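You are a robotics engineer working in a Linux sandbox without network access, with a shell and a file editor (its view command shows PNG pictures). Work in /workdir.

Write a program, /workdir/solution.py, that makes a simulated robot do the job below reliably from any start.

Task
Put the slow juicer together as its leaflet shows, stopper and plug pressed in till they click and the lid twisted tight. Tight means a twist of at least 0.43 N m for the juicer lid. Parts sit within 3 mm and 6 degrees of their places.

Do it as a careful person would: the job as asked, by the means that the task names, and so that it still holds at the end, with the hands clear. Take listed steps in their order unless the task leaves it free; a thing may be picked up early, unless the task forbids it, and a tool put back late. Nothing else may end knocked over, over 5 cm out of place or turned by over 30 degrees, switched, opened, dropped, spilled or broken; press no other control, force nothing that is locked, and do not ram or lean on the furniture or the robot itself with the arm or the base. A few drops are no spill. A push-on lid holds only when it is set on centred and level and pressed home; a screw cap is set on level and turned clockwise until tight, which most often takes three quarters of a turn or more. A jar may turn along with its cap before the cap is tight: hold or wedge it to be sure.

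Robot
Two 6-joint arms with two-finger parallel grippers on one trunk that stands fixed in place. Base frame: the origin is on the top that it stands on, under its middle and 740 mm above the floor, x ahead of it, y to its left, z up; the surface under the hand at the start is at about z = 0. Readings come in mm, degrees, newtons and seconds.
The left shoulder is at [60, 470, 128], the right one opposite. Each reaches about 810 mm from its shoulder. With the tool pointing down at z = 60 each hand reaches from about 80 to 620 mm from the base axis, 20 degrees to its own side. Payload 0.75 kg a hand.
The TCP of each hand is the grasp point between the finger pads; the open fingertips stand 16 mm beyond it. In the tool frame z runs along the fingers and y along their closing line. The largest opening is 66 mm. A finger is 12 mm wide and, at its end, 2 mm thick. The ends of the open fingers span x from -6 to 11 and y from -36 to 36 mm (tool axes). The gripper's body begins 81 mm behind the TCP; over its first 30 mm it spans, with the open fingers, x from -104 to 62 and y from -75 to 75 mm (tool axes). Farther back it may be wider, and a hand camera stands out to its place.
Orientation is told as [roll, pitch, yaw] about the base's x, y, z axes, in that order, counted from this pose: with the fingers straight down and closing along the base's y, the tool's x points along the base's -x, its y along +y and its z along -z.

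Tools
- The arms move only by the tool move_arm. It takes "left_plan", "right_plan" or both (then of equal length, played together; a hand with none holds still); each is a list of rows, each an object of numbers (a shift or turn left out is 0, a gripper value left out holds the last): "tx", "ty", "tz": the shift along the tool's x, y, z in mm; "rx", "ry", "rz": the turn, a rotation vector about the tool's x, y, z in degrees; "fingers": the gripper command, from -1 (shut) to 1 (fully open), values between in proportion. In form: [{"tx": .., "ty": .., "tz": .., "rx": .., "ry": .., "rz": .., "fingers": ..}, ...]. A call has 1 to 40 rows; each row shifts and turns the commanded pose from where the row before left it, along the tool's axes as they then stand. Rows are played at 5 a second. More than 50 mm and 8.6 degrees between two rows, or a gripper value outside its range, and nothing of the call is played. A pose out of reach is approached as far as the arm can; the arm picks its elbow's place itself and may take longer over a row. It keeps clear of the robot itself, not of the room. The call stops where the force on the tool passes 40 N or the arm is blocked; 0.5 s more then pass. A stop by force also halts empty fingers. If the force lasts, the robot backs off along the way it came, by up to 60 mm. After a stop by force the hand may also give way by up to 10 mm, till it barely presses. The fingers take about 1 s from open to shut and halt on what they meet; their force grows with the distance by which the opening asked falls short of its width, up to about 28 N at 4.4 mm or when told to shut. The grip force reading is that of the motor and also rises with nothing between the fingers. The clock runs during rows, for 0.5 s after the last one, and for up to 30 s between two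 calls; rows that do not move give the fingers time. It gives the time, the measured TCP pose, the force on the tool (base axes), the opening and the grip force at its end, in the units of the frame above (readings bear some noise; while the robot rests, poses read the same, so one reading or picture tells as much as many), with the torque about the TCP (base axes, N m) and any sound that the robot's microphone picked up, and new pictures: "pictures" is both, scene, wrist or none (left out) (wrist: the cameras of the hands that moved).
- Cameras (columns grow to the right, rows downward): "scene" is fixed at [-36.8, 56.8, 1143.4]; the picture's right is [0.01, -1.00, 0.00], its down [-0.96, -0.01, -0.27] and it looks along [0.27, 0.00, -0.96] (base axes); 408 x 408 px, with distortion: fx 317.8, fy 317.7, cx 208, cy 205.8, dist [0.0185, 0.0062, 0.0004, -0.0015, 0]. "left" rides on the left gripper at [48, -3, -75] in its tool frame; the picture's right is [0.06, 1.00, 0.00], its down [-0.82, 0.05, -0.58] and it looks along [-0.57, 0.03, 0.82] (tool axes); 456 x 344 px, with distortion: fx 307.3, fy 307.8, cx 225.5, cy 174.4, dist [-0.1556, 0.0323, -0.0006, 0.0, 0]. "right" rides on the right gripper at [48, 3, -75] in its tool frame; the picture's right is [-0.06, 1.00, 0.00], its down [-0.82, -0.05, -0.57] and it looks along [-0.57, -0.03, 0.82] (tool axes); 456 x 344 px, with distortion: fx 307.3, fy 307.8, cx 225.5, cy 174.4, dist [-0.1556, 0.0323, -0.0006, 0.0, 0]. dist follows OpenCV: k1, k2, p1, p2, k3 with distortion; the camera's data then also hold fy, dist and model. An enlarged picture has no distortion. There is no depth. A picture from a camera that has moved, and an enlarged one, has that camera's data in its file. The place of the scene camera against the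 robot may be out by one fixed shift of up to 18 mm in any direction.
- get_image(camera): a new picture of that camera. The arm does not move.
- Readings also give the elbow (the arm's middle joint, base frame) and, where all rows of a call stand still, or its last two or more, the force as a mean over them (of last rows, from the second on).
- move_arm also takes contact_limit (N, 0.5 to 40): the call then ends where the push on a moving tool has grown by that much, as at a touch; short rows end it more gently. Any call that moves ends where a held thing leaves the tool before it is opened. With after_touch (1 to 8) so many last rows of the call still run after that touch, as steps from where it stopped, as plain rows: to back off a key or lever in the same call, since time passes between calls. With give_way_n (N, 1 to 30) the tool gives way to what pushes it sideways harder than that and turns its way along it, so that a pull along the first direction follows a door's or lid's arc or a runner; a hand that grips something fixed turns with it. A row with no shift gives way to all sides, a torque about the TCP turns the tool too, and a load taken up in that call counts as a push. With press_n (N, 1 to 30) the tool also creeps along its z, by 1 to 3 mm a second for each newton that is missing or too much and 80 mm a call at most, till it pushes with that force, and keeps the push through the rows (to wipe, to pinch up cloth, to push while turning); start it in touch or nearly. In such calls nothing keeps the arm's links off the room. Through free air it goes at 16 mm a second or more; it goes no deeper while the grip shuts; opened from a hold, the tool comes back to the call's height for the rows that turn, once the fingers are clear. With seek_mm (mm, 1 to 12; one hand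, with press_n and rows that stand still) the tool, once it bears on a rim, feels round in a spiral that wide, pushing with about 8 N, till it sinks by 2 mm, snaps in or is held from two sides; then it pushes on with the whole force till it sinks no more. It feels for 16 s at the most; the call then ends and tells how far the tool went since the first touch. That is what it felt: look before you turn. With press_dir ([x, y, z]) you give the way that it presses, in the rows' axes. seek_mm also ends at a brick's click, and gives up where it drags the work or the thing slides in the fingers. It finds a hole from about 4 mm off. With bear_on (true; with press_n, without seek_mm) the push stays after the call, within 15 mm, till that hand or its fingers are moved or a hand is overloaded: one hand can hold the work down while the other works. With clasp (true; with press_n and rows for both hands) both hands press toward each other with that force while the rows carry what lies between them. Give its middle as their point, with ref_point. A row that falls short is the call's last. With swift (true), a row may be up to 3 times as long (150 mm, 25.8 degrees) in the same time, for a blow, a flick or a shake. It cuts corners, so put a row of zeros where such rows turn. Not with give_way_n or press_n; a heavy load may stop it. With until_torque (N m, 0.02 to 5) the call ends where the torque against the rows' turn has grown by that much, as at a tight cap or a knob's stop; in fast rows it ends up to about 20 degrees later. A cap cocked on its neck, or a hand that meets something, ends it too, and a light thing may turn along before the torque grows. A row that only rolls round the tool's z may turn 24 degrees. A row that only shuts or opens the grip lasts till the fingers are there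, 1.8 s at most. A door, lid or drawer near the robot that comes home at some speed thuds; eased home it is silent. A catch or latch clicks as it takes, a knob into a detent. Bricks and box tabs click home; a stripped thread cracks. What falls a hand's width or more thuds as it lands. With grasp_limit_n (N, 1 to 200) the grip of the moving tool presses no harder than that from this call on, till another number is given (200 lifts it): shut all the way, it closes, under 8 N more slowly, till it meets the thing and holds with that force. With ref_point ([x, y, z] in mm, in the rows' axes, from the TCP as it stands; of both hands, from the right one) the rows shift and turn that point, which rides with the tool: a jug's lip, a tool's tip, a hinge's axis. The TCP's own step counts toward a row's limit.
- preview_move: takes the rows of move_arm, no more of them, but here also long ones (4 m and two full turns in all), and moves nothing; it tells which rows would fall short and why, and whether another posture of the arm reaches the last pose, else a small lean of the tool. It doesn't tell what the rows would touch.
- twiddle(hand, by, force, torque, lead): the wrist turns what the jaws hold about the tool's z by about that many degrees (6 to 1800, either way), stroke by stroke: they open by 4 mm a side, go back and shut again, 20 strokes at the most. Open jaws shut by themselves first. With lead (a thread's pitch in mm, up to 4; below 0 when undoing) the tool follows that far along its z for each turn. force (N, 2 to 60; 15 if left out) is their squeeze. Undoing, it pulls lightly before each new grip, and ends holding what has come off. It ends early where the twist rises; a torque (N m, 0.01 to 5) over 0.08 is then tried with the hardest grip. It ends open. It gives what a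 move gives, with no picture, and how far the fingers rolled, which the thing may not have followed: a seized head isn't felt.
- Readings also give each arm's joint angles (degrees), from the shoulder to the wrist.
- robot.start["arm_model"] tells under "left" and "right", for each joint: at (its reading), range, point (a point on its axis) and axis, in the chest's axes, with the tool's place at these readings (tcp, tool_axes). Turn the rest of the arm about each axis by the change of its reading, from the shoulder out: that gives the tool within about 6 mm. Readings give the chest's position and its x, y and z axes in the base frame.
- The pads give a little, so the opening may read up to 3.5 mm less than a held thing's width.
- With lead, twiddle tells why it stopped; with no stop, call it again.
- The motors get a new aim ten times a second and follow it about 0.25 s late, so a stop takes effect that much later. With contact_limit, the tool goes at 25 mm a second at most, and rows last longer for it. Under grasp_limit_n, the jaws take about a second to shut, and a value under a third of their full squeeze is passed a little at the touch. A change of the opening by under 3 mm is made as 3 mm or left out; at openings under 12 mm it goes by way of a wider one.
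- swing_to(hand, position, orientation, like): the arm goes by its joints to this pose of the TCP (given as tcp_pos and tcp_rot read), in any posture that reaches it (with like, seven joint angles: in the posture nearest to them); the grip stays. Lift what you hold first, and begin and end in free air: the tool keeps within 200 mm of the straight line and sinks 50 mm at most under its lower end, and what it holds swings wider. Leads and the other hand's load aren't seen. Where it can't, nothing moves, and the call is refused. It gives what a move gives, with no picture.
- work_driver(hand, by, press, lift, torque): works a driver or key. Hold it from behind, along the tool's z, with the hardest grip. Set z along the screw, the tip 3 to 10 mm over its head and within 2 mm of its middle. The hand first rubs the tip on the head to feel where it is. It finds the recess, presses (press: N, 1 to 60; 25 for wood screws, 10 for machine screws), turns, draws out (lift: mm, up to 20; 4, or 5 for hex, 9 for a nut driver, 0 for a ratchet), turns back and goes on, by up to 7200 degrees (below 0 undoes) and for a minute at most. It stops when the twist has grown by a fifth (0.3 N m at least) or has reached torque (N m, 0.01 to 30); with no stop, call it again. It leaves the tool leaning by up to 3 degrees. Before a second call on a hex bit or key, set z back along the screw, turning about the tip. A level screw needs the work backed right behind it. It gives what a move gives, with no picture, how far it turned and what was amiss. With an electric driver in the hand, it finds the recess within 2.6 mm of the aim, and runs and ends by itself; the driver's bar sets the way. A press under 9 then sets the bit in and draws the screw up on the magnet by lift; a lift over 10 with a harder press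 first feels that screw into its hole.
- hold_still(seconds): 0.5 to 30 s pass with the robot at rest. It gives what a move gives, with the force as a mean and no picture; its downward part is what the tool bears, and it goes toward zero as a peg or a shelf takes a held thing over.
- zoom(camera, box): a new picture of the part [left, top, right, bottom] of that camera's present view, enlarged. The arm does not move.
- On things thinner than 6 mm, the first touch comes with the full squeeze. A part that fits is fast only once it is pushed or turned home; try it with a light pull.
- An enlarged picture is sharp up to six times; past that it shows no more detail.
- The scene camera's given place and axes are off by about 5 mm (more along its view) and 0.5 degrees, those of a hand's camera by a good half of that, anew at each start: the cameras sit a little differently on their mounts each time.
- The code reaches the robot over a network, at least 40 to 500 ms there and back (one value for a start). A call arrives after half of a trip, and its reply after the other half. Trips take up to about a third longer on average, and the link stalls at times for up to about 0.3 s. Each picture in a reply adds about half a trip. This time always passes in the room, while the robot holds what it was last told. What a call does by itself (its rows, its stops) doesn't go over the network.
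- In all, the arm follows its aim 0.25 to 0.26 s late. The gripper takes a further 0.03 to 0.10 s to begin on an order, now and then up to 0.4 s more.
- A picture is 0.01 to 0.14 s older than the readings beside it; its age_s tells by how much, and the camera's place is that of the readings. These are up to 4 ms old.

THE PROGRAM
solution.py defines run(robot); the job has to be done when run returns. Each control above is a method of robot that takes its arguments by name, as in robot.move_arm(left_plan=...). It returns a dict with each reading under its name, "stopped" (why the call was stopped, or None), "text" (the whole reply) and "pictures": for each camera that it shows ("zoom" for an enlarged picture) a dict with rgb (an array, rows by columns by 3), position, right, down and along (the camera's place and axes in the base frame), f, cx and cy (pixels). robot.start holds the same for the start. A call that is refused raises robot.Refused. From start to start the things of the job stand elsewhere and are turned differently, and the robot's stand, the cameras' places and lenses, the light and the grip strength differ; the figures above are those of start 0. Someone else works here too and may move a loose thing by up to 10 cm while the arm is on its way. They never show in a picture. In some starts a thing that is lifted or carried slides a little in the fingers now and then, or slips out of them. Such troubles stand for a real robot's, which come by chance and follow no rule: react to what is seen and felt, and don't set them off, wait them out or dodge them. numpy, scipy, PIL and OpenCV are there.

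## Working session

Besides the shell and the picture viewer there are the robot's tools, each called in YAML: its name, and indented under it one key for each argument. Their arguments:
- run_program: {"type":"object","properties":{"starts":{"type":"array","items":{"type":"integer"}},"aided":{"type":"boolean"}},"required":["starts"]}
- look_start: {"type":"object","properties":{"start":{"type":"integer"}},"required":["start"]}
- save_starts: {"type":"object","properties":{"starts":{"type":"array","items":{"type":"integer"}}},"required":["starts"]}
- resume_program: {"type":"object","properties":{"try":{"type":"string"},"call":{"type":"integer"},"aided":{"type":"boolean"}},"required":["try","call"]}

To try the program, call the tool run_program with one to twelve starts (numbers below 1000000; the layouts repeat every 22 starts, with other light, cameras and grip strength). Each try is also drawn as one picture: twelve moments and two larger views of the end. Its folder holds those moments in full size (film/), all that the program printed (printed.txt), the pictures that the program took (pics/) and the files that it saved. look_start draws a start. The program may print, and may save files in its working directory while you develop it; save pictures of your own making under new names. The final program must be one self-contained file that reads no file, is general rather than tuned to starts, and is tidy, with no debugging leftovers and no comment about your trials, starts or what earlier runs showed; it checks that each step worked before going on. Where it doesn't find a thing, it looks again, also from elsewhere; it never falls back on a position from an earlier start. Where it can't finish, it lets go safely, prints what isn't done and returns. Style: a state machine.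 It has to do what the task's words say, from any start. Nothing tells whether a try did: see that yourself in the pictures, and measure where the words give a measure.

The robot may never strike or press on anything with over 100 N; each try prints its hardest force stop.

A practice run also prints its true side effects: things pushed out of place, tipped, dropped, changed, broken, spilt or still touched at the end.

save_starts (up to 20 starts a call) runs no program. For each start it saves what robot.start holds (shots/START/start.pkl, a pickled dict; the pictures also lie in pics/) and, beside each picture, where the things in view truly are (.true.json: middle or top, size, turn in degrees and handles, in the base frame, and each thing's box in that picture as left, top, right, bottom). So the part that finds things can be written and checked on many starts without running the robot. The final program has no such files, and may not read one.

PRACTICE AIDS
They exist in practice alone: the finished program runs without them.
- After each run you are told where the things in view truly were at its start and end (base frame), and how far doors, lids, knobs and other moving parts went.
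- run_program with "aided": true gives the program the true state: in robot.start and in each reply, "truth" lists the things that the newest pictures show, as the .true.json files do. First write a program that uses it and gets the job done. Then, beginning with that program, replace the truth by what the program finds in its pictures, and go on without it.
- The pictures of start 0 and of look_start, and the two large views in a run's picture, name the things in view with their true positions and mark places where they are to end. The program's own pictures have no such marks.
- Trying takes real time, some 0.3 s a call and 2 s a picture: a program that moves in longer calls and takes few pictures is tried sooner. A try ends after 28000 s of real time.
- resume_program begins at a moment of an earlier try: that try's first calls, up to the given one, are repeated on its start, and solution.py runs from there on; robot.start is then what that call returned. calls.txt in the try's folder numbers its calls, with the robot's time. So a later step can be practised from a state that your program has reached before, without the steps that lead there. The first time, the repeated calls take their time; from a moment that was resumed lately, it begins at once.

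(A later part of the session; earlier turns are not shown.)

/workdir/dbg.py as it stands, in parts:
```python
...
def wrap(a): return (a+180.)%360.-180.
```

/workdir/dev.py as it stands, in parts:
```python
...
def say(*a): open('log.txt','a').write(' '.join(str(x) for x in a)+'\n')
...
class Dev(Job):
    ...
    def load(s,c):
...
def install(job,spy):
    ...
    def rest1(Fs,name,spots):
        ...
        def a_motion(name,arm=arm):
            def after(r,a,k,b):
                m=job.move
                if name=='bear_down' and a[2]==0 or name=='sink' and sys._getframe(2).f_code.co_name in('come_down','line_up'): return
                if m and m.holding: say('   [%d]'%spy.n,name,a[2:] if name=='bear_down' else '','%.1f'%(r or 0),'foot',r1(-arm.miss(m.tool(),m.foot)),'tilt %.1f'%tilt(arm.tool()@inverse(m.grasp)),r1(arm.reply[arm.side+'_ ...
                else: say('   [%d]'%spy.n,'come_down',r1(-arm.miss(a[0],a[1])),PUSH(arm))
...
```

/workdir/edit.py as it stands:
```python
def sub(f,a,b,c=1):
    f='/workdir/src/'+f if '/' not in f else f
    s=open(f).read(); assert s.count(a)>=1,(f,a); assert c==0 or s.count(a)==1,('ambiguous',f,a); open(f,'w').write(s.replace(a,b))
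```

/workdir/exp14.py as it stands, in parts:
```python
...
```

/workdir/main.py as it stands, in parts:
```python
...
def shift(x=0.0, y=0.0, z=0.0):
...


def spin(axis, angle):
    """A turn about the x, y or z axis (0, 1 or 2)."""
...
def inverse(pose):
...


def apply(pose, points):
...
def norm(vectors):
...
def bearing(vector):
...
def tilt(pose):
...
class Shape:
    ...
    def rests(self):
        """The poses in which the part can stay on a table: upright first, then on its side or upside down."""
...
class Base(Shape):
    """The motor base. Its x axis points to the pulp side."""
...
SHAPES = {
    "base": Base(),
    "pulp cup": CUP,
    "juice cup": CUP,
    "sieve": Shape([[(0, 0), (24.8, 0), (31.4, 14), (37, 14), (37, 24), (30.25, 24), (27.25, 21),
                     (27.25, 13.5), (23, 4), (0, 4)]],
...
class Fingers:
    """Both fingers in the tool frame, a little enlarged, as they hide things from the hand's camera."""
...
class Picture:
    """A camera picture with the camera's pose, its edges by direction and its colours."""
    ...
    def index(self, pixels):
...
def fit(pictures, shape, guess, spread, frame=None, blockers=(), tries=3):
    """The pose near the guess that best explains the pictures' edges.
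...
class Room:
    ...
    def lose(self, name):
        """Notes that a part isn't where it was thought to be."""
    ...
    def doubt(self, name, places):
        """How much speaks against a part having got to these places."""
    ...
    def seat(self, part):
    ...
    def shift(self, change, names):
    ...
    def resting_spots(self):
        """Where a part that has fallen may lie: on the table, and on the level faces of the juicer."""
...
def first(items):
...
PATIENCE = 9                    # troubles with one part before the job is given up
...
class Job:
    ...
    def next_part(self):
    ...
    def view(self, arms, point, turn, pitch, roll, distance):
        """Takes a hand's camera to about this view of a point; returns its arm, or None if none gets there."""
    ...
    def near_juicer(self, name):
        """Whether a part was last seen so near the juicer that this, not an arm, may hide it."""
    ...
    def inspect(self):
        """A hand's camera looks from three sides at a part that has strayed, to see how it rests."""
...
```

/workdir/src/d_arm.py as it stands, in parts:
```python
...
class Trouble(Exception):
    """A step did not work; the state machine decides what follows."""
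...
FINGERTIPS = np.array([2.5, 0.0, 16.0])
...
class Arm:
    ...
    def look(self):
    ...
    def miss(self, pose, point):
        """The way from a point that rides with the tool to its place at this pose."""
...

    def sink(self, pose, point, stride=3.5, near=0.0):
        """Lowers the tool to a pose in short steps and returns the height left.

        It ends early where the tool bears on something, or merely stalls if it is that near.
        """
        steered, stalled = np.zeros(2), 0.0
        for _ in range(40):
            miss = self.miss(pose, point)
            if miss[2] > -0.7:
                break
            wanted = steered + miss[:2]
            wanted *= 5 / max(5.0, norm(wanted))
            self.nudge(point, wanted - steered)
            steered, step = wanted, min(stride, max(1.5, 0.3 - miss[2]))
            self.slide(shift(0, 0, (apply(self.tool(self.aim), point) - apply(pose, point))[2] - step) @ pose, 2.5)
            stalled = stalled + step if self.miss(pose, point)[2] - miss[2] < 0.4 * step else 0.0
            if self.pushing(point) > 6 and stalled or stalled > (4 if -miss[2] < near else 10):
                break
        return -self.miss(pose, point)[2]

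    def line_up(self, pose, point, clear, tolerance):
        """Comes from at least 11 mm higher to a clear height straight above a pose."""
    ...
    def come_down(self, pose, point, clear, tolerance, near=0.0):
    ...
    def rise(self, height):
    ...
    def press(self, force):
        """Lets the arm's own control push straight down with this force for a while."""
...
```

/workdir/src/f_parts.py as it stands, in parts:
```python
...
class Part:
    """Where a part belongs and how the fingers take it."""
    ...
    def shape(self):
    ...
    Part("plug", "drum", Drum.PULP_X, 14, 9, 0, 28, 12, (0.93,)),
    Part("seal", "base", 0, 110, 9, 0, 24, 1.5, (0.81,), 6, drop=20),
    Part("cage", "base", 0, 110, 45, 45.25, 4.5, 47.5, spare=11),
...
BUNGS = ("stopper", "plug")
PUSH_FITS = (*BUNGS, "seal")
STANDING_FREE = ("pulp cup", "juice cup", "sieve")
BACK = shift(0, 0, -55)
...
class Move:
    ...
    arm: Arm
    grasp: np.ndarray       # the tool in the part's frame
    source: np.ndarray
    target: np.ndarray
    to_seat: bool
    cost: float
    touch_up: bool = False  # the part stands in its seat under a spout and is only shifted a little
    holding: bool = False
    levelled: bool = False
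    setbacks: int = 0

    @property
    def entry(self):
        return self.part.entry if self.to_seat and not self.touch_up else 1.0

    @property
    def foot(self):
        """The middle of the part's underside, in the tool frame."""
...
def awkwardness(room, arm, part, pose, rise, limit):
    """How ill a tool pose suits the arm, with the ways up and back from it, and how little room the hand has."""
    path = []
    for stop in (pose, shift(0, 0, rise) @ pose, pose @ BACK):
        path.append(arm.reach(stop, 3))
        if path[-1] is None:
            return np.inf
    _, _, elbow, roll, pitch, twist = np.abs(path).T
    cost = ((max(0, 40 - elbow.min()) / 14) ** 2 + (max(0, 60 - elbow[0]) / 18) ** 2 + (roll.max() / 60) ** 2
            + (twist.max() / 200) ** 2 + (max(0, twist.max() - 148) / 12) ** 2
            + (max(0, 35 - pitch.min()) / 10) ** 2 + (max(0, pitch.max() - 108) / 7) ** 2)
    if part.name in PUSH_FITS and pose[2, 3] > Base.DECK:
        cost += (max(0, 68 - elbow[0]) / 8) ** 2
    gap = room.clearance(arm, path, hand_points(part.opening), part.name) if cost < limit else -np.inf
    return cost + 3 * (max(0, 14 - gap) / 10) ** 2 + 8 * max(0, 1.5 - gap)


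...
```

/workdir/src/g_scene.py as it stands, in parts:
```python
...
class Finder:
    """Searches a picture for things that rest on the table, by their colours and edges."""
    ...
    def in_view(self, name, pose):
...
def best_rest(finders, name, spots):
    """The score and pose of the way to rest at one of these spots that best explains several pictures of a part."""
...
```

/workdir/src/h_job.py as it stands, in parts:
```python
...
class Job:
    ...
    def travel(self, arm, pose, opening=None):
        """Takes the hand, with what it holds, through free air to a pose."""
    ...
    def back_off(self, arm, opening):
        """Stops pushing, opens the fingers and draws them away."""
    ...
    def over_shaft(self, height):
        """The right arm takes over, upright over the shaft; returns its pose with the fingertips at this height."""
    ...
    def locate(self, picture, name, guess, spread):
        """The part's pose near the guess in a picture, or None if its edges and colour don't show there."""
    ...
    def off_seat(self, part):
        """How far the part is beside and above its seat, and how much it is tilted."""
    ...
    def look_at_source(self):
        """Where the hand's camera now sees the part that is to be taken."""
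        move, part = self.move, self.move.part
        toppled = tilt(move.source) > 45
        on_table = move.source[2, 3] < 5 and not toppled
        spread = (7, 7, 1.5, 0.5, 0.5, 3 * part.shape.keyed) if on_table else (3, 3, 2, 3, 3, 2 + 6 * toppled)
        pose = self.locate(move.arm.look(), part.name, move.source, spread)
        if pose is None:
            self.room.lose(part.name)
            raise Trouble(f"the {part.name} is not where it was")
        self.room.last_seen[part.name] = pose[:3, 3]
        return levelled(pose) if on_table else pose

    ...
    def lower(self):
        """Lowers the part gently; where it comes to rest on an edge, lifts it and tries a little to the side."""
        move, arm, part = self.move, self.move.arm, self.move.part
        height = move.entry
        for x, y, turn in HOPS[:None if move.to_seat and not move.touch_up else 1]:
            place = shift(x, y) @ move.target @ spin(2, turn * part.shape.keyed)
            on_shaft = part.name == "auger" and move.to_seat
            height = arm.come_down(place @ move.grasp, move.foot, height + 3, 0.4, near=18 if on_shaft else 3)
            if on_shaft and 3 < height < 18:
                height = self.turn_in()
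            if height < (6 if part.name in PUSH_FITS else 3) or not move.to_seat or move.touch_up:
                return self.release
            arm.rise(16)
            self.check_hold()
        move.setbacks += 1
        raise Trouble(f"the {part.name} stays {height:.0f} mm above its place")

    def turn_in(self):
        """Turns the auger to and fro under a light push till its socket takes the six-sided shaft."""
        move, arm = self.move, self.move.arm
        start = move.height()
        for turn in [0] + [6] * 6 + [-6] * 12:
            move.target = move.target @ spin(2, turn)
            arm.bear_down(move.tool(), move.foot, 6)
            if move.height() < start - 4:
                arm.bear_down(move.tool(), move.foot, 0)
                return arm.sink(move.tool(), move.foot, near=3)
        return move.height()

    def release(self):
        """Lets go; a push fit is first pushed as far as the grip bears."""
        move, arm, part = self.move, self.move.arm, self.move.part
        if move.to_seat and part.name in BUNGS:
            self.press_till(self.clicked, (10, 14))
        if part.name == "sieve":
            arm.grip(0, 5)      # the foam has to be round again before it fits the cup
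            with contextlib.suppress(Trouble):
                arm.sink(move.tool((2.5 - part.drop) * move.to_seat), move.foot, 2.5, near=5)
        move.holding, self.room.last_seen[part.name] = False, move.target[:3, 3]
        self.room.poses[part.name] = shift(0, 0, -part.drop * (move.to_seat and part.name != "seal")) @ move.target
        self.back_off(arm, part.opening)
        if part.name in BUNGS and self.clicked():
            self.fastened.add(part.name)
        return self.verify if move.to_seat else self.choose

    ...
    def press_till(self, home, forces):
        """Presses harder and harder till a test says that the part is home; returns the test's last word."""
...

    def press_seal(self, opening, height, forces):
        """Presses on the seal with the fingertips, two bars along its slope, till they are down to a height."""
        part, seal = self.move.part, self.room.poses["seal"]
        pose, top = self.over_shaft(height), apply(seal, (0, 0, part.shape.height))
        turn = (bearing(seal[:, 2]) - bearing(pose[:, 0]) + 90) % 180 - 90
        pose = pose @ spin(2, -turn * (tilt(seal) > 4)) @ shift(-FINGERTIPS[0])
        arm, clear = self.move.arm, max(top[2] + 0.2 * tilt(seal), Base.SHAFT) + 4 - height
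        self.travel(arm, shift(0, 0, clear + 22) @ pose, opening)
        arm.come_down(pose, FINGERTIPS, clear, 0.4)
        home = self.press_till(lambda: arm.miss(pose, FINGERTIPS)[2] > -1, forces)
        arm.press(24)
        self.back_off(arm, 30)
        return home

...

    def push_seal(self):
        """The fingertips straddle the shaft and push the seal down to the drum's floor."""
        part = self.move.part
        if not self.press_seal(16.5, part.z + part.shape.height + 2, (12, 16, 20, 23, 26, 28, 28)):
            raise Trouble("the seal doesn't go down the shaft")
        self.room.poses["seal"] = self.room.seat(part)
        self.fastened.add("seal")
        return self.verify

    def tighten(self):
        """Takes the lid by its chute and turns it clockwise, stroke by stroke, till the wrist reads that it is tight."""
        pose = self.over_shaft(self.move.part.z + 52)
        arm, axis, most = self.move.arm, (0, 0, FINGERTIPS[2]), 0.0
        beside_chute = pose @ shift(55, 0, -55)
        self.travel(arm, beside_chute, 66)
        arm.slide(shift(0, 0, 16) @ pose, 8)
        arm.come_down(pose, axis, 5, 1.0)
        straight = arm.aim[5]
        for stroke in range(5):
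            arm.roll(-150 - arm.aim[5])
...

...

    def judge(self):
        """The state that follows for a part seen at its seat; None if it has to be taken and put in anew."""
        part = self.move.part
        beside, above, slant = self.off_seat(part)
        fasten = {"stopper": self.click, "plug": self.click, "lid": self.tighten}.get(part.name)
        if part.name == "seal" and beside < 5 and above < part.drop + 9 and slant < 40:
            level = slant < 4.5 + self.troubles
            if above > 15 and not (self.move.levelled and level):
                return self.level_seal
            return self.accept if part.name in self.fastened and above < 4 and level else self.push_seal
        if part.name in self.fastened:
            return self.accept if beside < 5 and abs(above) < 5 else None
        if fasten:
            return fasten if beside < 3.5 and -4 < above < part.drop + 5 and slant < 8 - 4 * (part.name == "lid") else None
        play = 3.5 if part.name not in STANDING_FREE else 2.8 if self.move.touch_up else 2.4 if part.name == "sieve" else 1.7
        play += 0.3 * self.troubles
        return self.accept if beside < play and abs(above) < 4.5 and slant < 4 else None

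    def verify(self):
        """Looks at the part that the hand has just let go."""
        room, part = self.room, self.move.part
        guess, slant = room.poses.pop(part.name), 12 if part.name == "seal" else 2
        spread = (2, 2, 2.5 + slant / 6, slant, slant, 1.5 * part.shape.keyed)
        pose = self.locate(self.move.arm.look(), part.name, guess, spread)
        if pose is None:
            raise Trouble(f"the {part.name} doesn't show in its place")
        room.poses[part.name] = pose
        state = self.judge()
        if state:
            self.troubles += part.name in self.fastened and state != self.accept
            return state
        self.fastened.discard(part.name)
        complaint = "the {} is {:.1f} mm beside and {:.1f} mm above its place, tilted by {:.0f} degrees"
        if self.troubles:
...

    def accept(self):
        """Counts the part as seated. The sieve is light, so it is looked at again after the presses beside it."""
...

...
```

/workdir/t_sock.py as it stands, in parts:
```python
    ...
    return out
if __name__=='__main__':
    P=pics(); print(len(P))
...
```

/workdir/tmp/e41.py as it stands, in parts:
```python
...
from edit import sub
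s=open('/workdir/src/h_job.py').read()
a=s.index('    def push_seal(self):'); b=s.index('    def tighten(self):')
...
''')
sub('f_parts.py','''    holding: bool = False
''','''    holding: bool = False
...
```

```bash
cd /workdir && cat > tmp/t22.py <<'E'
import sys,glob,pickle; sys.path.insert(0,'/workdir')
from dbg import *
for d in sorted(glob.glob('runs/03[0-9]_start*')):
    out=d[5:]+': '; n=0
    for f in sorted(glob.glob(d+'/p*.pkl')):
        p=pickle.load(open(f,'rb'))
        if p['name']!='drum' or p['kind']=='inspect' or 'drum' not in p['truth']: continue
        t=p['truth']['drum']; P=p['C']@p['pose']; 
        e=wrap(bearing(P[:,0])-t['yaw']); T=p['fingers'][1]; L=inverse(p['pose'])@T
        out+=' %s%.1f'%(p['kind'][0],e)
        if p['kind']=='hold' and n==0: n=1; out+='(pinch %.0f side %d)'%(bearing(L[:2,3]),np.sign((inverse(T)@p['pose'])[1,3]))
    if n: print(out, t['yaw'])
E
python tmp/t22.py
```

```text
030_start0:  l-0.2 l-0.4 h-1.2(pinch 153 side -1) h-1.1 l-1.5 -89.0
030_start1:  l0.4 l0.1 h0.3(pinch 138 side -1) h-0.4 l0.8 -90.0
030_start2:  l64.9 l64.3 h63.7(pinch -92 side 1) h63.3 h64.1 h63.8 h63.7 h63.7 h63.9 h63.7 h63.5 h63.3 h63.1 h62.3 h62.5 h63.2 h62.3 l-0.5 l-0.0 h-0.1 h-0.4 l-0.1 -90.0
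030_start3:  l-0.0 l-0.2 h0.8(pinch 137 side -1) h0.4 l-0.7 -90.0
032_start10:  l0.3 l0.4 h-0.2(pinch 138 side -1) h-0.5 l1.1 -90.0
032_start11:  l-0.0 l-0.1 h0.4(pinch 137 side -1) h-0.1 l-0.3 -88.0
032_start5:  l0.1 l-0.7 h-0.6(pinch -166 side -1) h-1.0 l0.3 -92.0
032_start7:  l-0.1 l-0.2 h-0.0(pinch 166 side -1) h-0.0 l-0.2 -87.0
032_start9:  l-1.3 l-1.1 h-1.4(pinch 152 side -1) h-1.1 l-1.6 -88.0
035_start22:  l-0.2 l-1.6 h-0.1(pinch 153 side -1) h0.2 l-0.2 -90.0
035_start23:  l-0.1 l-0.2 h-0.3(pinch 138 side -1) h-0.7 l-2.4 -89.0
035_start7:  l-0.1 l-0.3 h0.1(pinch 165 side -1) h-0.4 l0.1 -87.0
035_start9:  l-0.9 l-1.1 h-1.3(pinch 155 side -1) h-0.6 l0.1 -89.0
038_start1:  l-0.1 l-0.5 h-0.3(pinch 138 side -1) l14.1 l13.6 l11.5 l13.0 l12.4 l7.8 l13.9 l12.0 l11.9 l8.0 l9.5 l13.5 l13.6 l15.0 l12.7 l9.7 l10.5 l12.3 l13.3 l12.7 l10.7 l12.5 l13.8 l14.5 l12.8 l14.5 l9.2 l11.8 l12.1 l11.3 l11.0 l9.8 l14.8 l12.1 l12.9 l11.7 l15.9 l12.9 l13.4 l5.8 l5.4 l10.4 -102.0
038_start6:  l-1.1 l-1.5 h-0.7(pinch 152 side -1) h-2.7 h-9.7 l-12.2 l-17.6 l-14.9 l-15.3 l-20.0 l-17.0 l-17.4 l-17.6 l-18.5 l-20.8 l-24.3 l-22.8 l-16.8 l-18.9 l-18.5 l-18.6 l-24.2 l-22.5 l-21.0 l-15.7 l-16.8 l-18.6 l-18.5 l-24.2 l-18.4 l-16.1 l-18.0 l-20.0 l-24.6 l-22.1 -75.0
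038_start8:  l-0.0 l-0.4 h-0.3(pinch 138 side -1) h0.9 h-15.8 l-0.2 l-0.6 h-0.4 h-3.8 h-2.7 h-2.9 l-0.7 -90.0
039_start27:  l-0.2 l0.5 h-2.0(pinch -166 side -1) h-1.2 l-0.8 l-0.8 -92.0
039_start28:  l-0.7 l-0.9 h-0.6(pinch 154 side -1) h-1.3 l-0.3 -94.0
039_start29:  l-0.2 l-0.4 h-0.6(pinch 166 side -1) h0.0 l0.2 -87.0
039_start30:  l-0.2 l-0.2 h-0.8(pinch 137 side -1) h0.7 l2.7 -91.0
039_start31:  l-1.4 l-1.0 h-1.7(pinch 152 side -1) h-1.0 l-0.3 -89.0
039_start32:  l0.7 l0.3 l0.0 h-0.6(pinch 153 side -1) h-0.1 l-0.8 -90.0
039_start33:  l0.2 l0.3 h0.4(pinch 166 side -1) h-0.2 h-0.1 l0.5 -87.0
039_start44:  l-2.2 l4.8 l4.5 h4.2(pinch 137 side -1) h4.0 h4.7 l3.2 l0.3 l0.1 h-1.9 h-2.2 h-2.2 l-3.0 l1.9 l0.9 h0.5 h0.3 l-0.1 -90.0
```

```bash
cd /workdir && ls runs/039_start44 | grep -i drum | head -12; python - <<'E'
import sys,glob,pickle; sys.path.insert(0,'/workdir')
from dbg import *
for f in sorted(glob.glob('runs/039_start44/p*.pkl')):
    p=pickle.load(open(f,'rb'))
    if p['name']=='drum': print(f,p['kind'],'%.1f'%wrap(bearing((p['C']@p['pose'])[:,0])-p['truth']['drum']['yaw']), p['kind']=='look' and '%.1f'%wrap(bearing((p['C']@p['guess'])[:,0])-p['truth']['drum']['yaw']))
E
python mont.py tmp/m1.png 3 0.55 $(ls runs/039_start44/*drum* | sed -n 2,7p)
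```

```text
d018_drum_look.jpg
d020_drum_inspect.jpg
d021_drum_inspect.jpg
d022_drum_inspect.jpg
d023_drum_look.jpg
d024_drum_look.jpg
d025_drum_hold.jpg
d026_drum_hold.jpg
d027_drum_hold.jpg
d028_drum_look.jpg
d030_drum_look.jpg
d031_drum_look.jpg
runs/039_start44/p018.pkl look -2.2 0.1
runs/039_start44/p020.pkl inspect 0.0 False
runs/039_start44/p021.pkl inspect 0.0 False
runs/039_start44/p022.pkl inspect 0.0 False
runs/039_start44/p023.pkl look 4.8 0.0
runs/039_start44/p024.pkl look 4.5 4.8
runs/039_start44/p025.pkl hold 4.2 False
runs/039_start44/p026.pkl hold 4.0 False
runs/039_start44/p027.pkl hold 4.7 False
runs/039_start44/p028.pkl look 3.2 2.0
runs/039_start44/p030.pkl look 0.3 0.2
runs/039_start44/p031.pkl look 0.1 0.3
runs/039_start44/p032.pkl hold -1.9 False
runs/039_start44/p033.pkl hold -2.2 False
runs/039_start44/p034.pkl hold -2.2 False
runs/039_start44/p035.pkl look -3.0 -3.0
runs/039_start44/p037.pkl look 1.9 1.7
runs/039_start44/p038.pkl look 0.9 1.9
runs/039_start44/p039.pkl hold 0.5 False
runs/039_start44/p040.pkl hold 0.3 False
runs/039_start44/p041.pkl look -0.1 -0.0
```

View /workdir/tmp/m1.png

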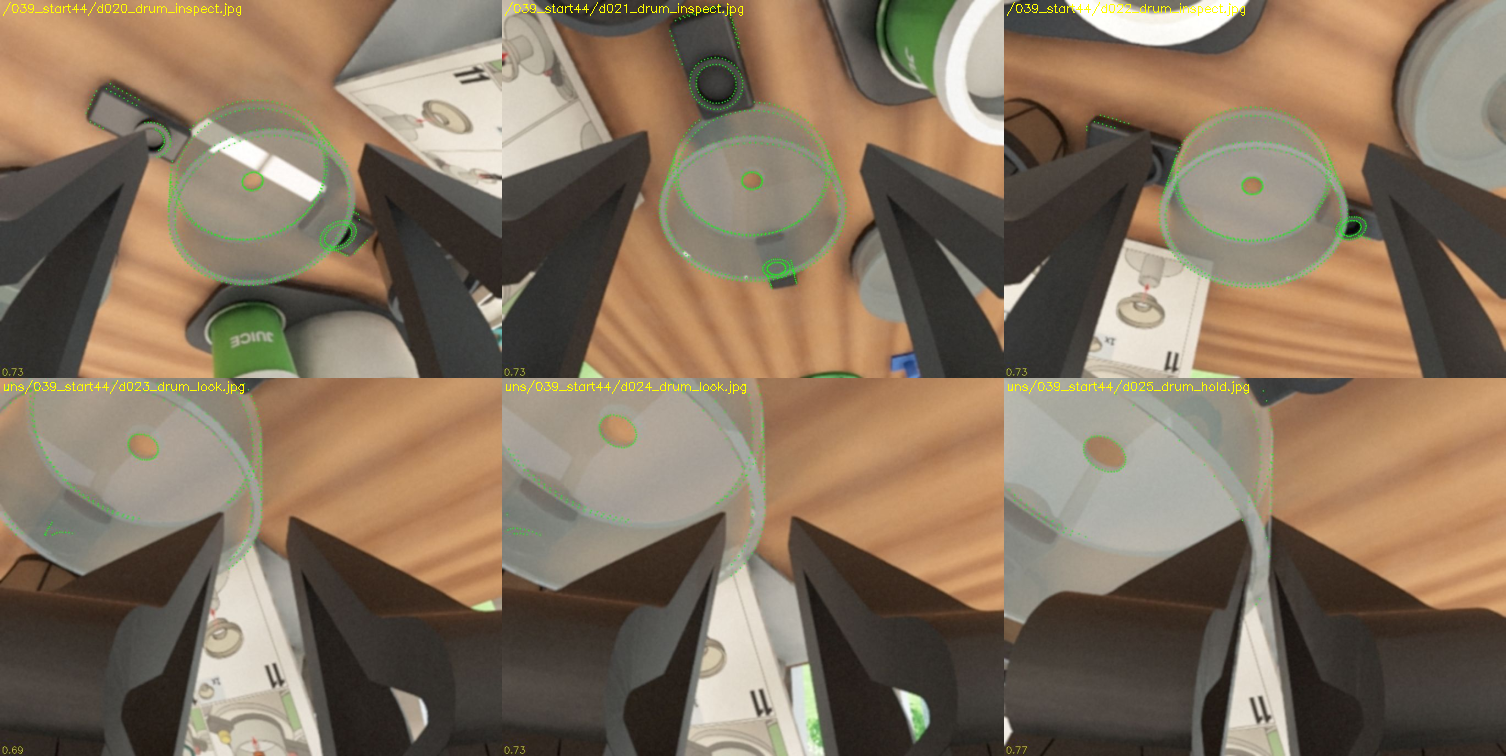

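```bash
cd /workdir && cat > tmp/t23.py <<'E'
import sys,glob,pickle,copy; sys.path.insert(0,'/workdir')
from dbg import *
def pict(p): return Picture(dict(rgb=p['rgb'],f=p['focal'][0],fy=p['focal'][1],cx=p['centre'][0],cy=p['centre'][1],dist=p['lens']),p['cam'],[(Fingers(p['fingers'][0]),p['fingers'][1])])
D=SHAPES['drum']; N=copy.copy(D); k=norm(D.points[:,:2])<58.5; N.points,N.tangents=D.points[k],D.tangents[k]
if __name__=='__main__':
  R=[]
  for d in sorted(glob.glob('runs/03[0259]_start*')):
    if d.endswith('030_start2'): continue
    P=[pickle.load(open(f,'rb')) for f in sorted(glob.glob(d+'/p*.pkl'))]; P=[p for p in P if p['name']=='drum' and p['kind']!='inspect']
    if not P: continue
    i=[p['kind'] for p in P].index('hold'); l0,l1=P[i-2],P[i-1]
    err=lambda p,Q: wrap(bearing((p['C']@Q)[:,0])-p['truth']['drum']['yaw'])
    row=[err(l0,l0['guess'])]
    fixyaw=spin(2,bearing(l0['guess'][:,0])-bearing(l0['pose'][:,0]))
    for S,sx in((D,1),(N,1),(N,.5)):
        g=inverse(fixyaw)@P[i]['grasp']
        for h in P[i:i+2]:
            T=h['fingers'][1]; f=fit([pict(h)],S,T@inverse(g),(sx,1,2,2.5,2.5,3.5),T@shift(0,0,12)); g=inverse(f.pose)@T; row.append(err(h,f.pose))
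    R.append(row); print(d[5:],np.round(row,1))
  print(np.sqrt((np.array(R)**2).mean(0)),np.mean(R,0))
E
python tmp/t23.py
```

```text
030_start0 [ 0.1 -0.9 -0.7 -0.3 -0.  -0.3 -0. ]
030_start1 [ 0.  -0.  -0.7 -0.  -0.7 -0.2 -0.8]
030_start3 [0.7 1.6 1.2 1.6 1.2 1.  1. ]
032_start10 [ 0.3 -0.1 -0.4 -0.1 -0.4 -0.3 -0.6]
032_start11 [-0.1  0.4 -0.1  0.4 -0.1  0.2 -0.4]
032_start5 [ 0.1 -0.6 -0.9 -0.6 -0.9 -0.4 -0.8]
032_start7 [-0.1 -0.  -0.   0.2  0.2 -0.  -0. ]
032_start9 [-1.  -1.1 -1.6 -1.1 -2.2 -1.1 -2.2]
035_start22 [ 0.1 -0.3 -0.9 -0.  -0.7  0.  -0.6]
035_start23 [ 0.1  0.1 -0.2  0.1 -0.2 -0.1 -0.4]
035_start7 [-0.1  0.1 -0.4  0.2 -1.6  0.  -2.1]
035_start9 [-1.  -0.7 -0.6 -0.7 -0.8 -0.9 -0.9]
039_start27 [-0.2 -1.9 -1.2 -1.9 -1.2 -1.8 -1.1]
039_start28 [-0.7 -0.6 -1.3 -0.5 -1.1 -0.5 -1.1]
039_start29 [-0.3 -0.6  0.   0.1  0.5 -0.1  0.6]
039_start30 [-0.2 -0.8  0.6 -0.8  0.6 -0.9  0.3]
039_start31 [-0.9 -1.2  0.3 -1.8 -1.2 -1.8 -1.2]
039_start32 [ 0.1 -1.  -0.4 -0.8 -0.3 -0.8 -0.3]
039_start33 [ 0.   0.4 -0.2  0.7  0.1  0.5 -0. ]
039_start44 [ 0.  -0.3 -0.6 -0.5 -0.8 -0.7 -1.1]
[0.45 0.81 0.76 0.84 0.92 0.8  0.97] [-0.15 -0.38 -0.4  -0.3  -0.49 -0.42 -0.59]
```

```bash
cd /workdir && cp -r src tmp/src_before_042 && cat > tmp/e1.py <<'E'
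import sys; sys.path.insert(0,'/workdir')
from edit import sub
J='h_job.py'
sub('d_arm.py','''    def sink(self, pose, point, stride=3.5, near=0.0):
        """Lowers the tool to a pose in short steps and returns the height left.

        It ends early where the tool bears on something, or merely stalls if it is that near.
        """''','''    def sink(self, pose, point, stride=3.5, near=0.0, widest=np.inf):
        """Lowers the tool to a pose in short steps and returns the height left.

        It ends early where the tool bears on something, merely stalls if it is that near, or the fingers are spread.
        """''')
sub('d_arm.py','''            if miss[2] > -0.7:
                break
            wanted''','''            if miss[2] > -0.7 or self.opening > widest:
                break
            wanted''')
sub('f_parts.py','''Part("seal", "base", 0, 110, 9, 0, 24, 1.5, (0.81,), 6, drop=20),''','''Part("seal", "base", 0, 110, 10, 0, 24, 1.5, (0.81,), 6, drop=22),''')
sub('f_parts.py','''    levelled: bool = False
''','')
sub('f_parts.py','''PUSH_FITS = (*BUNGS, "seal")
''','')
sub('f_parts.py','''    if part.name in PUSH_FITS and pose[2, 3] > Base.DECK:''','''    if part.name in (*BUNGS, "seal") and pose[2, 3] > Base.DECK:''')
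sub(J,'''        spread = (7, 7, 1.5, 0.5, 0.5, 3 * part.shape.keyed) if on_table else (3, 3, 2, 3, 3, 2 + 6 * toppled)
''','''        turn = 8 if toppled else 0.3    # from so near, the drum's spouts hardly show
        spread = (7, 7, 1.5, 0.5, 0.5, turn) if on_table else (3, 3, 2, 3, 3, turn)
''')
sub(J,'''            on_shaft = part.name == "auger" and move.to_seat
            height = arm.come_down(place @ move.grasp, move.foot, height + 3, 0.4, near=18 if on_shaft else 3)
            if on_shaft and 3 < height < 18:
                height = self.turn_in()
            if height < (6 if part.name in PUSH_FITS else 3) or not move.to_seat or move.touch_up:
                return self.release
''','''            arm.line_up(place @ move.grasp, move.foot, height + 3, 0.4)
            way = {"seal": self.onto_shaft, "auger": self.turn_in}.get(part.name) if move.to_seat else None
            height = way(place @ move.grasp) if way else arm.sink(place @ move.grasp, move.foot, near=3)
            if height < (6 if part.name in BUNGS else 3) or not move.to_seat or move.touch_up:
                return self.release
''')
sub(J,'''    def turn_in(self):
        """Turns the auger to and fro under a light push till its socket takes the six-sided shaft."""
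        move, arm = self.move, self.move.arm
        start = move.height()
        for turn in [0] + [6] * 6 + [-6] * 12:
''','''    def onto_shaft(self, pose):
        """Lowers the squashed seal only till the shaft's end spreads it; deeper, the grip would cock it."""
        move, arm = self.move, self.move.arm
        widest = arm.opening + 1.3
        height = arm.sink(pose, move.foot, 2, widest=widest)
        if arm.opening > widest or height < 4:
            move.target = shift(0, 0, height) @ move.target
        return move.height()

    def turn_in(self, pose):
        """Lowers the auger, and turns it to and fro under a light push till its socket takes the six-sided shaft."""
        move, arm = self.move, self.move.arm
        start = arm.sink(pose, move.foot, near=18)
        for turn in [0] + [6] * 6 + [-6] * 12 if 3 < start < 18 else ():
''')
sub(J,'''        """Lets go; a push fit is first pushed as far as the grip bears."""''','''        """Lets go; a bung is first pushed as far as the grip bears."""''')
src=open('/workdir/src/'+J).read()
a=src.index('    def press_seal('); b=src.index('    def tighten(')
src=src[:a]+'''    def push_seal(self):
        """The fingertips straddle the shaft and push the seal down to the drum's floor, its higher side first."""
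        part, seal = self.next_part, self.room.poses["seal"]
        height = part.z + part.shape.height + 2
        pose = self.over_shaft(height)
        slope = seal[:, 2] if tilt(seal) > 4 else pose[:, 0]
        pose = pose @ spin(2, (bearing(pose[:, 1]) - bearing(slope) + 90) % 180 - 90) @ shift(-FINGERTIPS[0])
        arm, top = self.move.arm, apply(seal, (0, 0, part.shape.height))[2] + 0.2 * tilt(seal)
        clear = max(top, Base.SHAFT) + 4 - height
        self.travel(arm, shift(0, 0, clear + 22) @ pose, 13)
        arm.come_down(pose, FINGERTIPS, clear, 0.4)
        if self.press_till(lambda: arm.miss(pose, FINGERTIPS)[2] > -1, (12, 16, 20, 23, 26, 28, 30)):
            arm.press(24)
            self.fastened.add("seal")
        self.room.poses["seal"] = shift(0, 0, max(0, -arm.miss(pose, FINGERTIPS)[2])) @ self.room.seat(part)
        self.back_off(arm, 30)
        return self.verify

'''+src[b:]
a=src.index('    def judge('); b=src.index('    def accept(')
src=src[:a]+'''    def judge(self):
        """The state that follows for a part seen at its seat; None if it has to be taken and put in anew."""
        part = self.next_part
        beside, above, slant = self.off_seat(part)
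        if part.name == "seal" and beside < 5 and above < Base.SHAFT - part.z + 1 and slant < 40:
            home = part.name in self.fastened and above < 4 and slant < 4.5 + self.troubles
            return self.accept if home else self.push_seal
        if part.name in self.fastened:
            return self.accept if beside < 5 and abs(above) < 5 else None
        fasten = {"stopper": self.click, "plug": self.click, "lid": self.tighten}.get(part.name)
        if fasten:
            return fasten if beside < 3.5 and -4 < above < part.drop + 5 and slant < 8 - 4 * (part.name == "lid") else None
        play = 3.5 if part.name not in STANDING_FREE else 2.8 if self.move.touch_up else 2.4 if part.name == "sieve" else 1.7
        play += 0.3 * self.troubles
        return self.accept if beside < play and abs(above) < 4.5 and slant < 4 else None

    def verify(self):
        """Looks at the part that the hand has just let go; where that isn't as it should be, has it inspected."""
        room, part = self.room, self.next_part
        slant = 12 if part.name == "seal" else 2
        spread = (2, 2, 2.5 + slant / 6, slant, slant, 1.5 * part.shape.keyed)
        pose = self.locate(self.move.arm.look(), part.name, room.poses[part.name], spread)
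        if pose is None:
            self.complain(f"the {part.name} doesn't show in its place")
            return self.inspect
        room.poses[part.name] = pose
        state = self.judge()
        if state is None or state == self.push_seal and self.move.pushed:
            self.complain("the {} is {:.1f} mm beside and {:.1f} mm above its place, tilted by {:.0f} degrees".format(
                part.name, *self.off_seat(part)))
        return state or (self.choose if part.name in STANDING_FREE else self.inspect)

'''+src[b:]
open('/workdir/src/'+J,'w').write(src)
E
grep -n "troubles" src/h_job.py
```

```text
7:PATIENCE = 9                    # troubles with one part before the job is given up
23:        self.troubles = 0
33:                self.troubles += 1
34:                state = self.recover if self.troubles < PATIENCE else self.give_up if self.troubles < PATIENCE + 3 else None
132:        for swing in np.roll(PARKING, -self.troubles):
503:            level = slant < 4.5 + self.troubles
512:        play += 0.3 * self.troubles
526:            self.troubles += part.name in self.fastened and state != self.accept
530:        if self.troubles:
533:        self.troubles += 1
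545:        self.troubles = 0
```

```bash
cd /workdir && python - <<'E'
s=open('tmp/e1.py').read()
a=s.index("    def verify(self):"); b=s.index("'''+src[b:]\nopen(")
s=s[:a]+'''    def verify(self):
        """Looks at the part that the hand has just let go."""
        room, part = self.room, self.next_part
        slant = 12 if part.name == "seal" else 2
        spread = (2, 2, 2.5 + slant / 6, slant, slant, 1.5 * part.shape.keyed)
        pose = self.locate(self.move.arm.look(), part.name, room.poses[part.name], spread)
        if pose is None:
            raise Trouble(f"the {part.name} doesn't show in its place", self.inspect)
        room.poses[part.name] = pose
        state = self.judge()
        if state == self.accept or state and part.name not in self.fastened:
            return state
        if part.name not in STANDING_FREE:
            room.strayed.add(part.name)
        complaint = "the {} is {:.1f} mm beside and {:.1f} mm above its place, tilted by {:.0f} degrees"
        raise Trouble(complaint.format(part.name, *self.off_seat(part)), state or (None if self.troubles else self.choose))

'''+s[b:]
s=s.replace('''        if self.press_till(lambda: arm.miss(pose, FINGERTIPS)[2] > -1, (12, 16, 20, 23, 26, 28, 30)):
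            arm.press(24)
            self.fastened.add("seal")
        self.room.poses["seal"] = shift(0, 0, max(0, -arm.miss(pose, FINGERTIPS)[2])) @ self.room.seat(part)
        self.back_off(arm, 30)
        return self.verify
''','''        home = self.press_till(lambda: arm.miss(pose, FINGERTIPS)[2] > -1, (12, 16, 20, 23, 26, 28, 30))
        arm.press(24)
        self.room.poses["seal"] = shift(0, 0, max(0, -arm.miss(pose, FINGERTIPS)[2])) @ self.room.seat(part)
        self.back_off(arm, 30)
        if not home:
            raise Trouble("the seal doesn't go down the shaft", self.verify)
        self.fastened.add("seal")
        return self.verify
''')
s=s.replace('''        play = 3.5 if part.name not in STANDING_FREE else 2.8 if self.move.touch_up else 2.4 if part.name == "sieve" else 1.7
        play += 0.3 * self.troubles
        return self.accept if beside < play and abs(above) < 4.5 and slant < 4 else None
''','''        play = 3.5
        if part.name in STANDING_FREE:
            play = 2.8 if "drum" in self.room.seated else 2.4 if part.name == "sieve" else 1.7
        return self.accept if beside < play + 0.3 * self.troubles and abs(above) < 4.5 and slant < 4 else None
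''')
s+='''
sub('d_arm.py',\'\'\'    """A step did not work; the state machine decides what follows."""
\'\'\',\'\'\'    """A step did not work; the remedy is the state to go on with, where the step knows one."""

    def __init__(self, complaint, remedy=None):
        super().__init__(complaint)
        self.remedy = remedy
\'\'\')
sub(J,\'\'\'                state = self.recover if self.troubles < PATIENCE else self.give_up if self.troubles < PATIENCE + 3 else None
\'\'\',\'\'\'                state = getattr(trouble, "remedy", None) or self.recover
                if self.troubles >= PATIENCE:
                    state = self.give_up if self.troubles < PATIENCE + 3 else None
\'\'\')
sub(J,'PATIENCE = 9                    #','PATIENCE = 12                   #')
sub(J,\'\'\'                if name not in ("base", *room.seated) and finder.in_view(name, pose):
\'\'\',\'\'\'                on_table = name != "base" and apply(pose, SHAPES[name].points)[:, 2].min() < 8
                if on_table and finder.in_view(name, pose):
\'\'\')
src=open('/workdir/src/'+J).read()
a=src.index('        for turn in (0, 90):'); b=src.index('        for x, y in ((0, 0), (-150')
src=src[:a]+\'\'\'        if self.near_juicer(part.name) and room.doubt(part.name, seat[:3, 3]) < 0.15:
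            room.poses[part.name] = seat
            return self.inspect
\'\'\'+src[b:]
a=src.index('    def inspect('); b=src.index('    # ---- states: carrying')
src=src[:a]+\'\'\'    def inspect(self):
        """A hand's camera looks from three sides at a part that has strayed or sits badly, to see how it rests."""
        room, part, finders = self.room, self.next_part, []
        seat, guesses = room.seat(part), [room.poses[part.name]]
        middle = apply(guesses[0], (0, 0, part.shape.height / 2))
        for turn in (-110, 0, 110, 55, -55, 165):
            arm = len(finders) < 3 and self.view(self.arms, middle, turn + 20 * (self.troubles % 3 - 1), 0, 0, 230)
            if arm:
                finders.append(Finder(arm.look(), room))
        room.strayed.discard(part.name)
        if not finders:
            return self.choose
        if norm((seat[:3, 3] - middle)[:2]) < 50:
            guesses += [shift(0, 0, share * (part.drop + part.entry)) @ seat for share in (0, 0.3, 0.6, 0.9)]
        room.lose(part.name)
        spots = room.resting_spots()
        score, pose = best_rest(finders, part.name, spots[norm((spots - middle)[:, :2]) < 50], guesses)
        if score < 0.52 - 0.05 * len(finders):
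            raise Trouble(f"the {part.name} is not where it seemed to be")
        room.in_vain.pop()
        room.poses[part.name], room.last_seen[part.name] = pose, pose[:3, 3]
        state = self.judge()
        return self.choose if state in (None, self.click) else state

\'\'\'+src[b:]
open('/workdir/src/'+J,'w').write(src)
sub(J,\'\'\'        del self.room.poses[part.name]
        arm.rise(10\'\'\',\'\'\'        del self.room.poses[part.name]
        self.fastened.discard(part.name)
        arm.rise(10\'\'\')
sub(J,\'\'\'        room, part = self.room, self.move.part
        seat = room.seat(part)
        if part.name in STANDING_FREE:\'\'\',\'\'\'        room, part = self.room, self.next_part
        seat = room.seat(part)
        if part.name in STANDING_FREE:\'\'\')
sub(J,'self.over_shaft(self.move.part.z + 52)','self.over_shaft(self.next_part.z + 52)')
sub('g_scene.py',\'\'\'def best_rest(finders, name, spots):
    """The score and pose of the way to rest at one of these spots that best explains several pictures of a part."""\'\'\',\'\'\'def best_rest(finders, name, spots, rough):
    """The score and pose that best explain several pictures of a part: at rest on a spot, or near a rough guess."""\'\'\')
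sub('g_scene.py',\'\'\'    for _, guess in sorted(guesses, key=first)[-14:]:
        found = fit([finder.picture for finder in finders], shape, guess, (3, 3, 3, 5, 5, 6),
\'\'\',\'\'\'    guesses = [(guess, (3, 3, 3, 5, 5, 6)) for _, guess in sorted(guesses, key=first)[-14:]]
    for guess, spread in guesses + [(guess, (5, 5, 6, 10, 10, 4)) for guess in rough]:
        found = fit([finder.picture for finder in finders], shape, guess, spread,
\'\'\')
sub('./dev.py',"def rest1(Fs,name,spots):\\n        t0=time.time(); r=rest0(Fs,name,spots)","def rest1(Fs,name,spots,rough):\\n        t0=time.time(); r=rest0(Fs,name,spots,rough)")
sub('./dev.py',"P,spots=spots)","P,spots=spots,rough=rough)")
'''
open('tmp/e1.py','w').write(s)
E
python tmp/e1.py && ./build.sh && python lint.py; grep -n "come_down" dev.py brief.py tmp/b14.py | cut -c1-200
```

```text
unused local arc in __init__
unused local x in __init__
unused local random in route
unused globals set()
unused attrs {'remedy'}
long []
dev.py:107:                if name=='bear_down' and a[2]==0 or name=='sink' and sys._getframe(2).f_code.co_name in('come_down','line_up'): return
dev.py:109:                else: say('   [%d]'%spy.n,'come_down',r1(-arm.miss(a[0],a[1])),PUSH(arm))
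dev.py:111:        for name in('come_down','bear_down','sink'): wrap_(arm,name,a_motion(name))
brief.py:16:        m=re.match(r'\s+\[\d+\] come_down +([-\d.]+) foot \[(.*?)\] tilt ([\d.]+)',l)
brief.py:18:        m=re.match(r'\s+\[\d+\] come_down \[(.*?)\]',l)
tmp/b14.py:14:        m=re.match(r'\[\d+\] come_down +[-\d.]* ?(?:foot )?\[(.*?)\]',l)
```

```bash
cd /workdir && python - <<'E'
import sys; sys.path.insert(0,'/workdir')
from edit import sub
sub('./dev.py',"if m and m.holding: say('   [%d]'%spy.n,name,a[2:]","if m and m.holding: say('   [%d]'%spy.n,'come_down' if sys._getframe(2).f_code.co_name in('lower','onto_shaft','turn_in') and name=='sink' else name,a[2:]")
E
cat > solution.py <<'E'
import sys; sys.path.insert(0,'/workdir')
import exp14
def run(robot): exp14.run(robot,err=0.7,seed=3)
E
```

```text
(no output)
```

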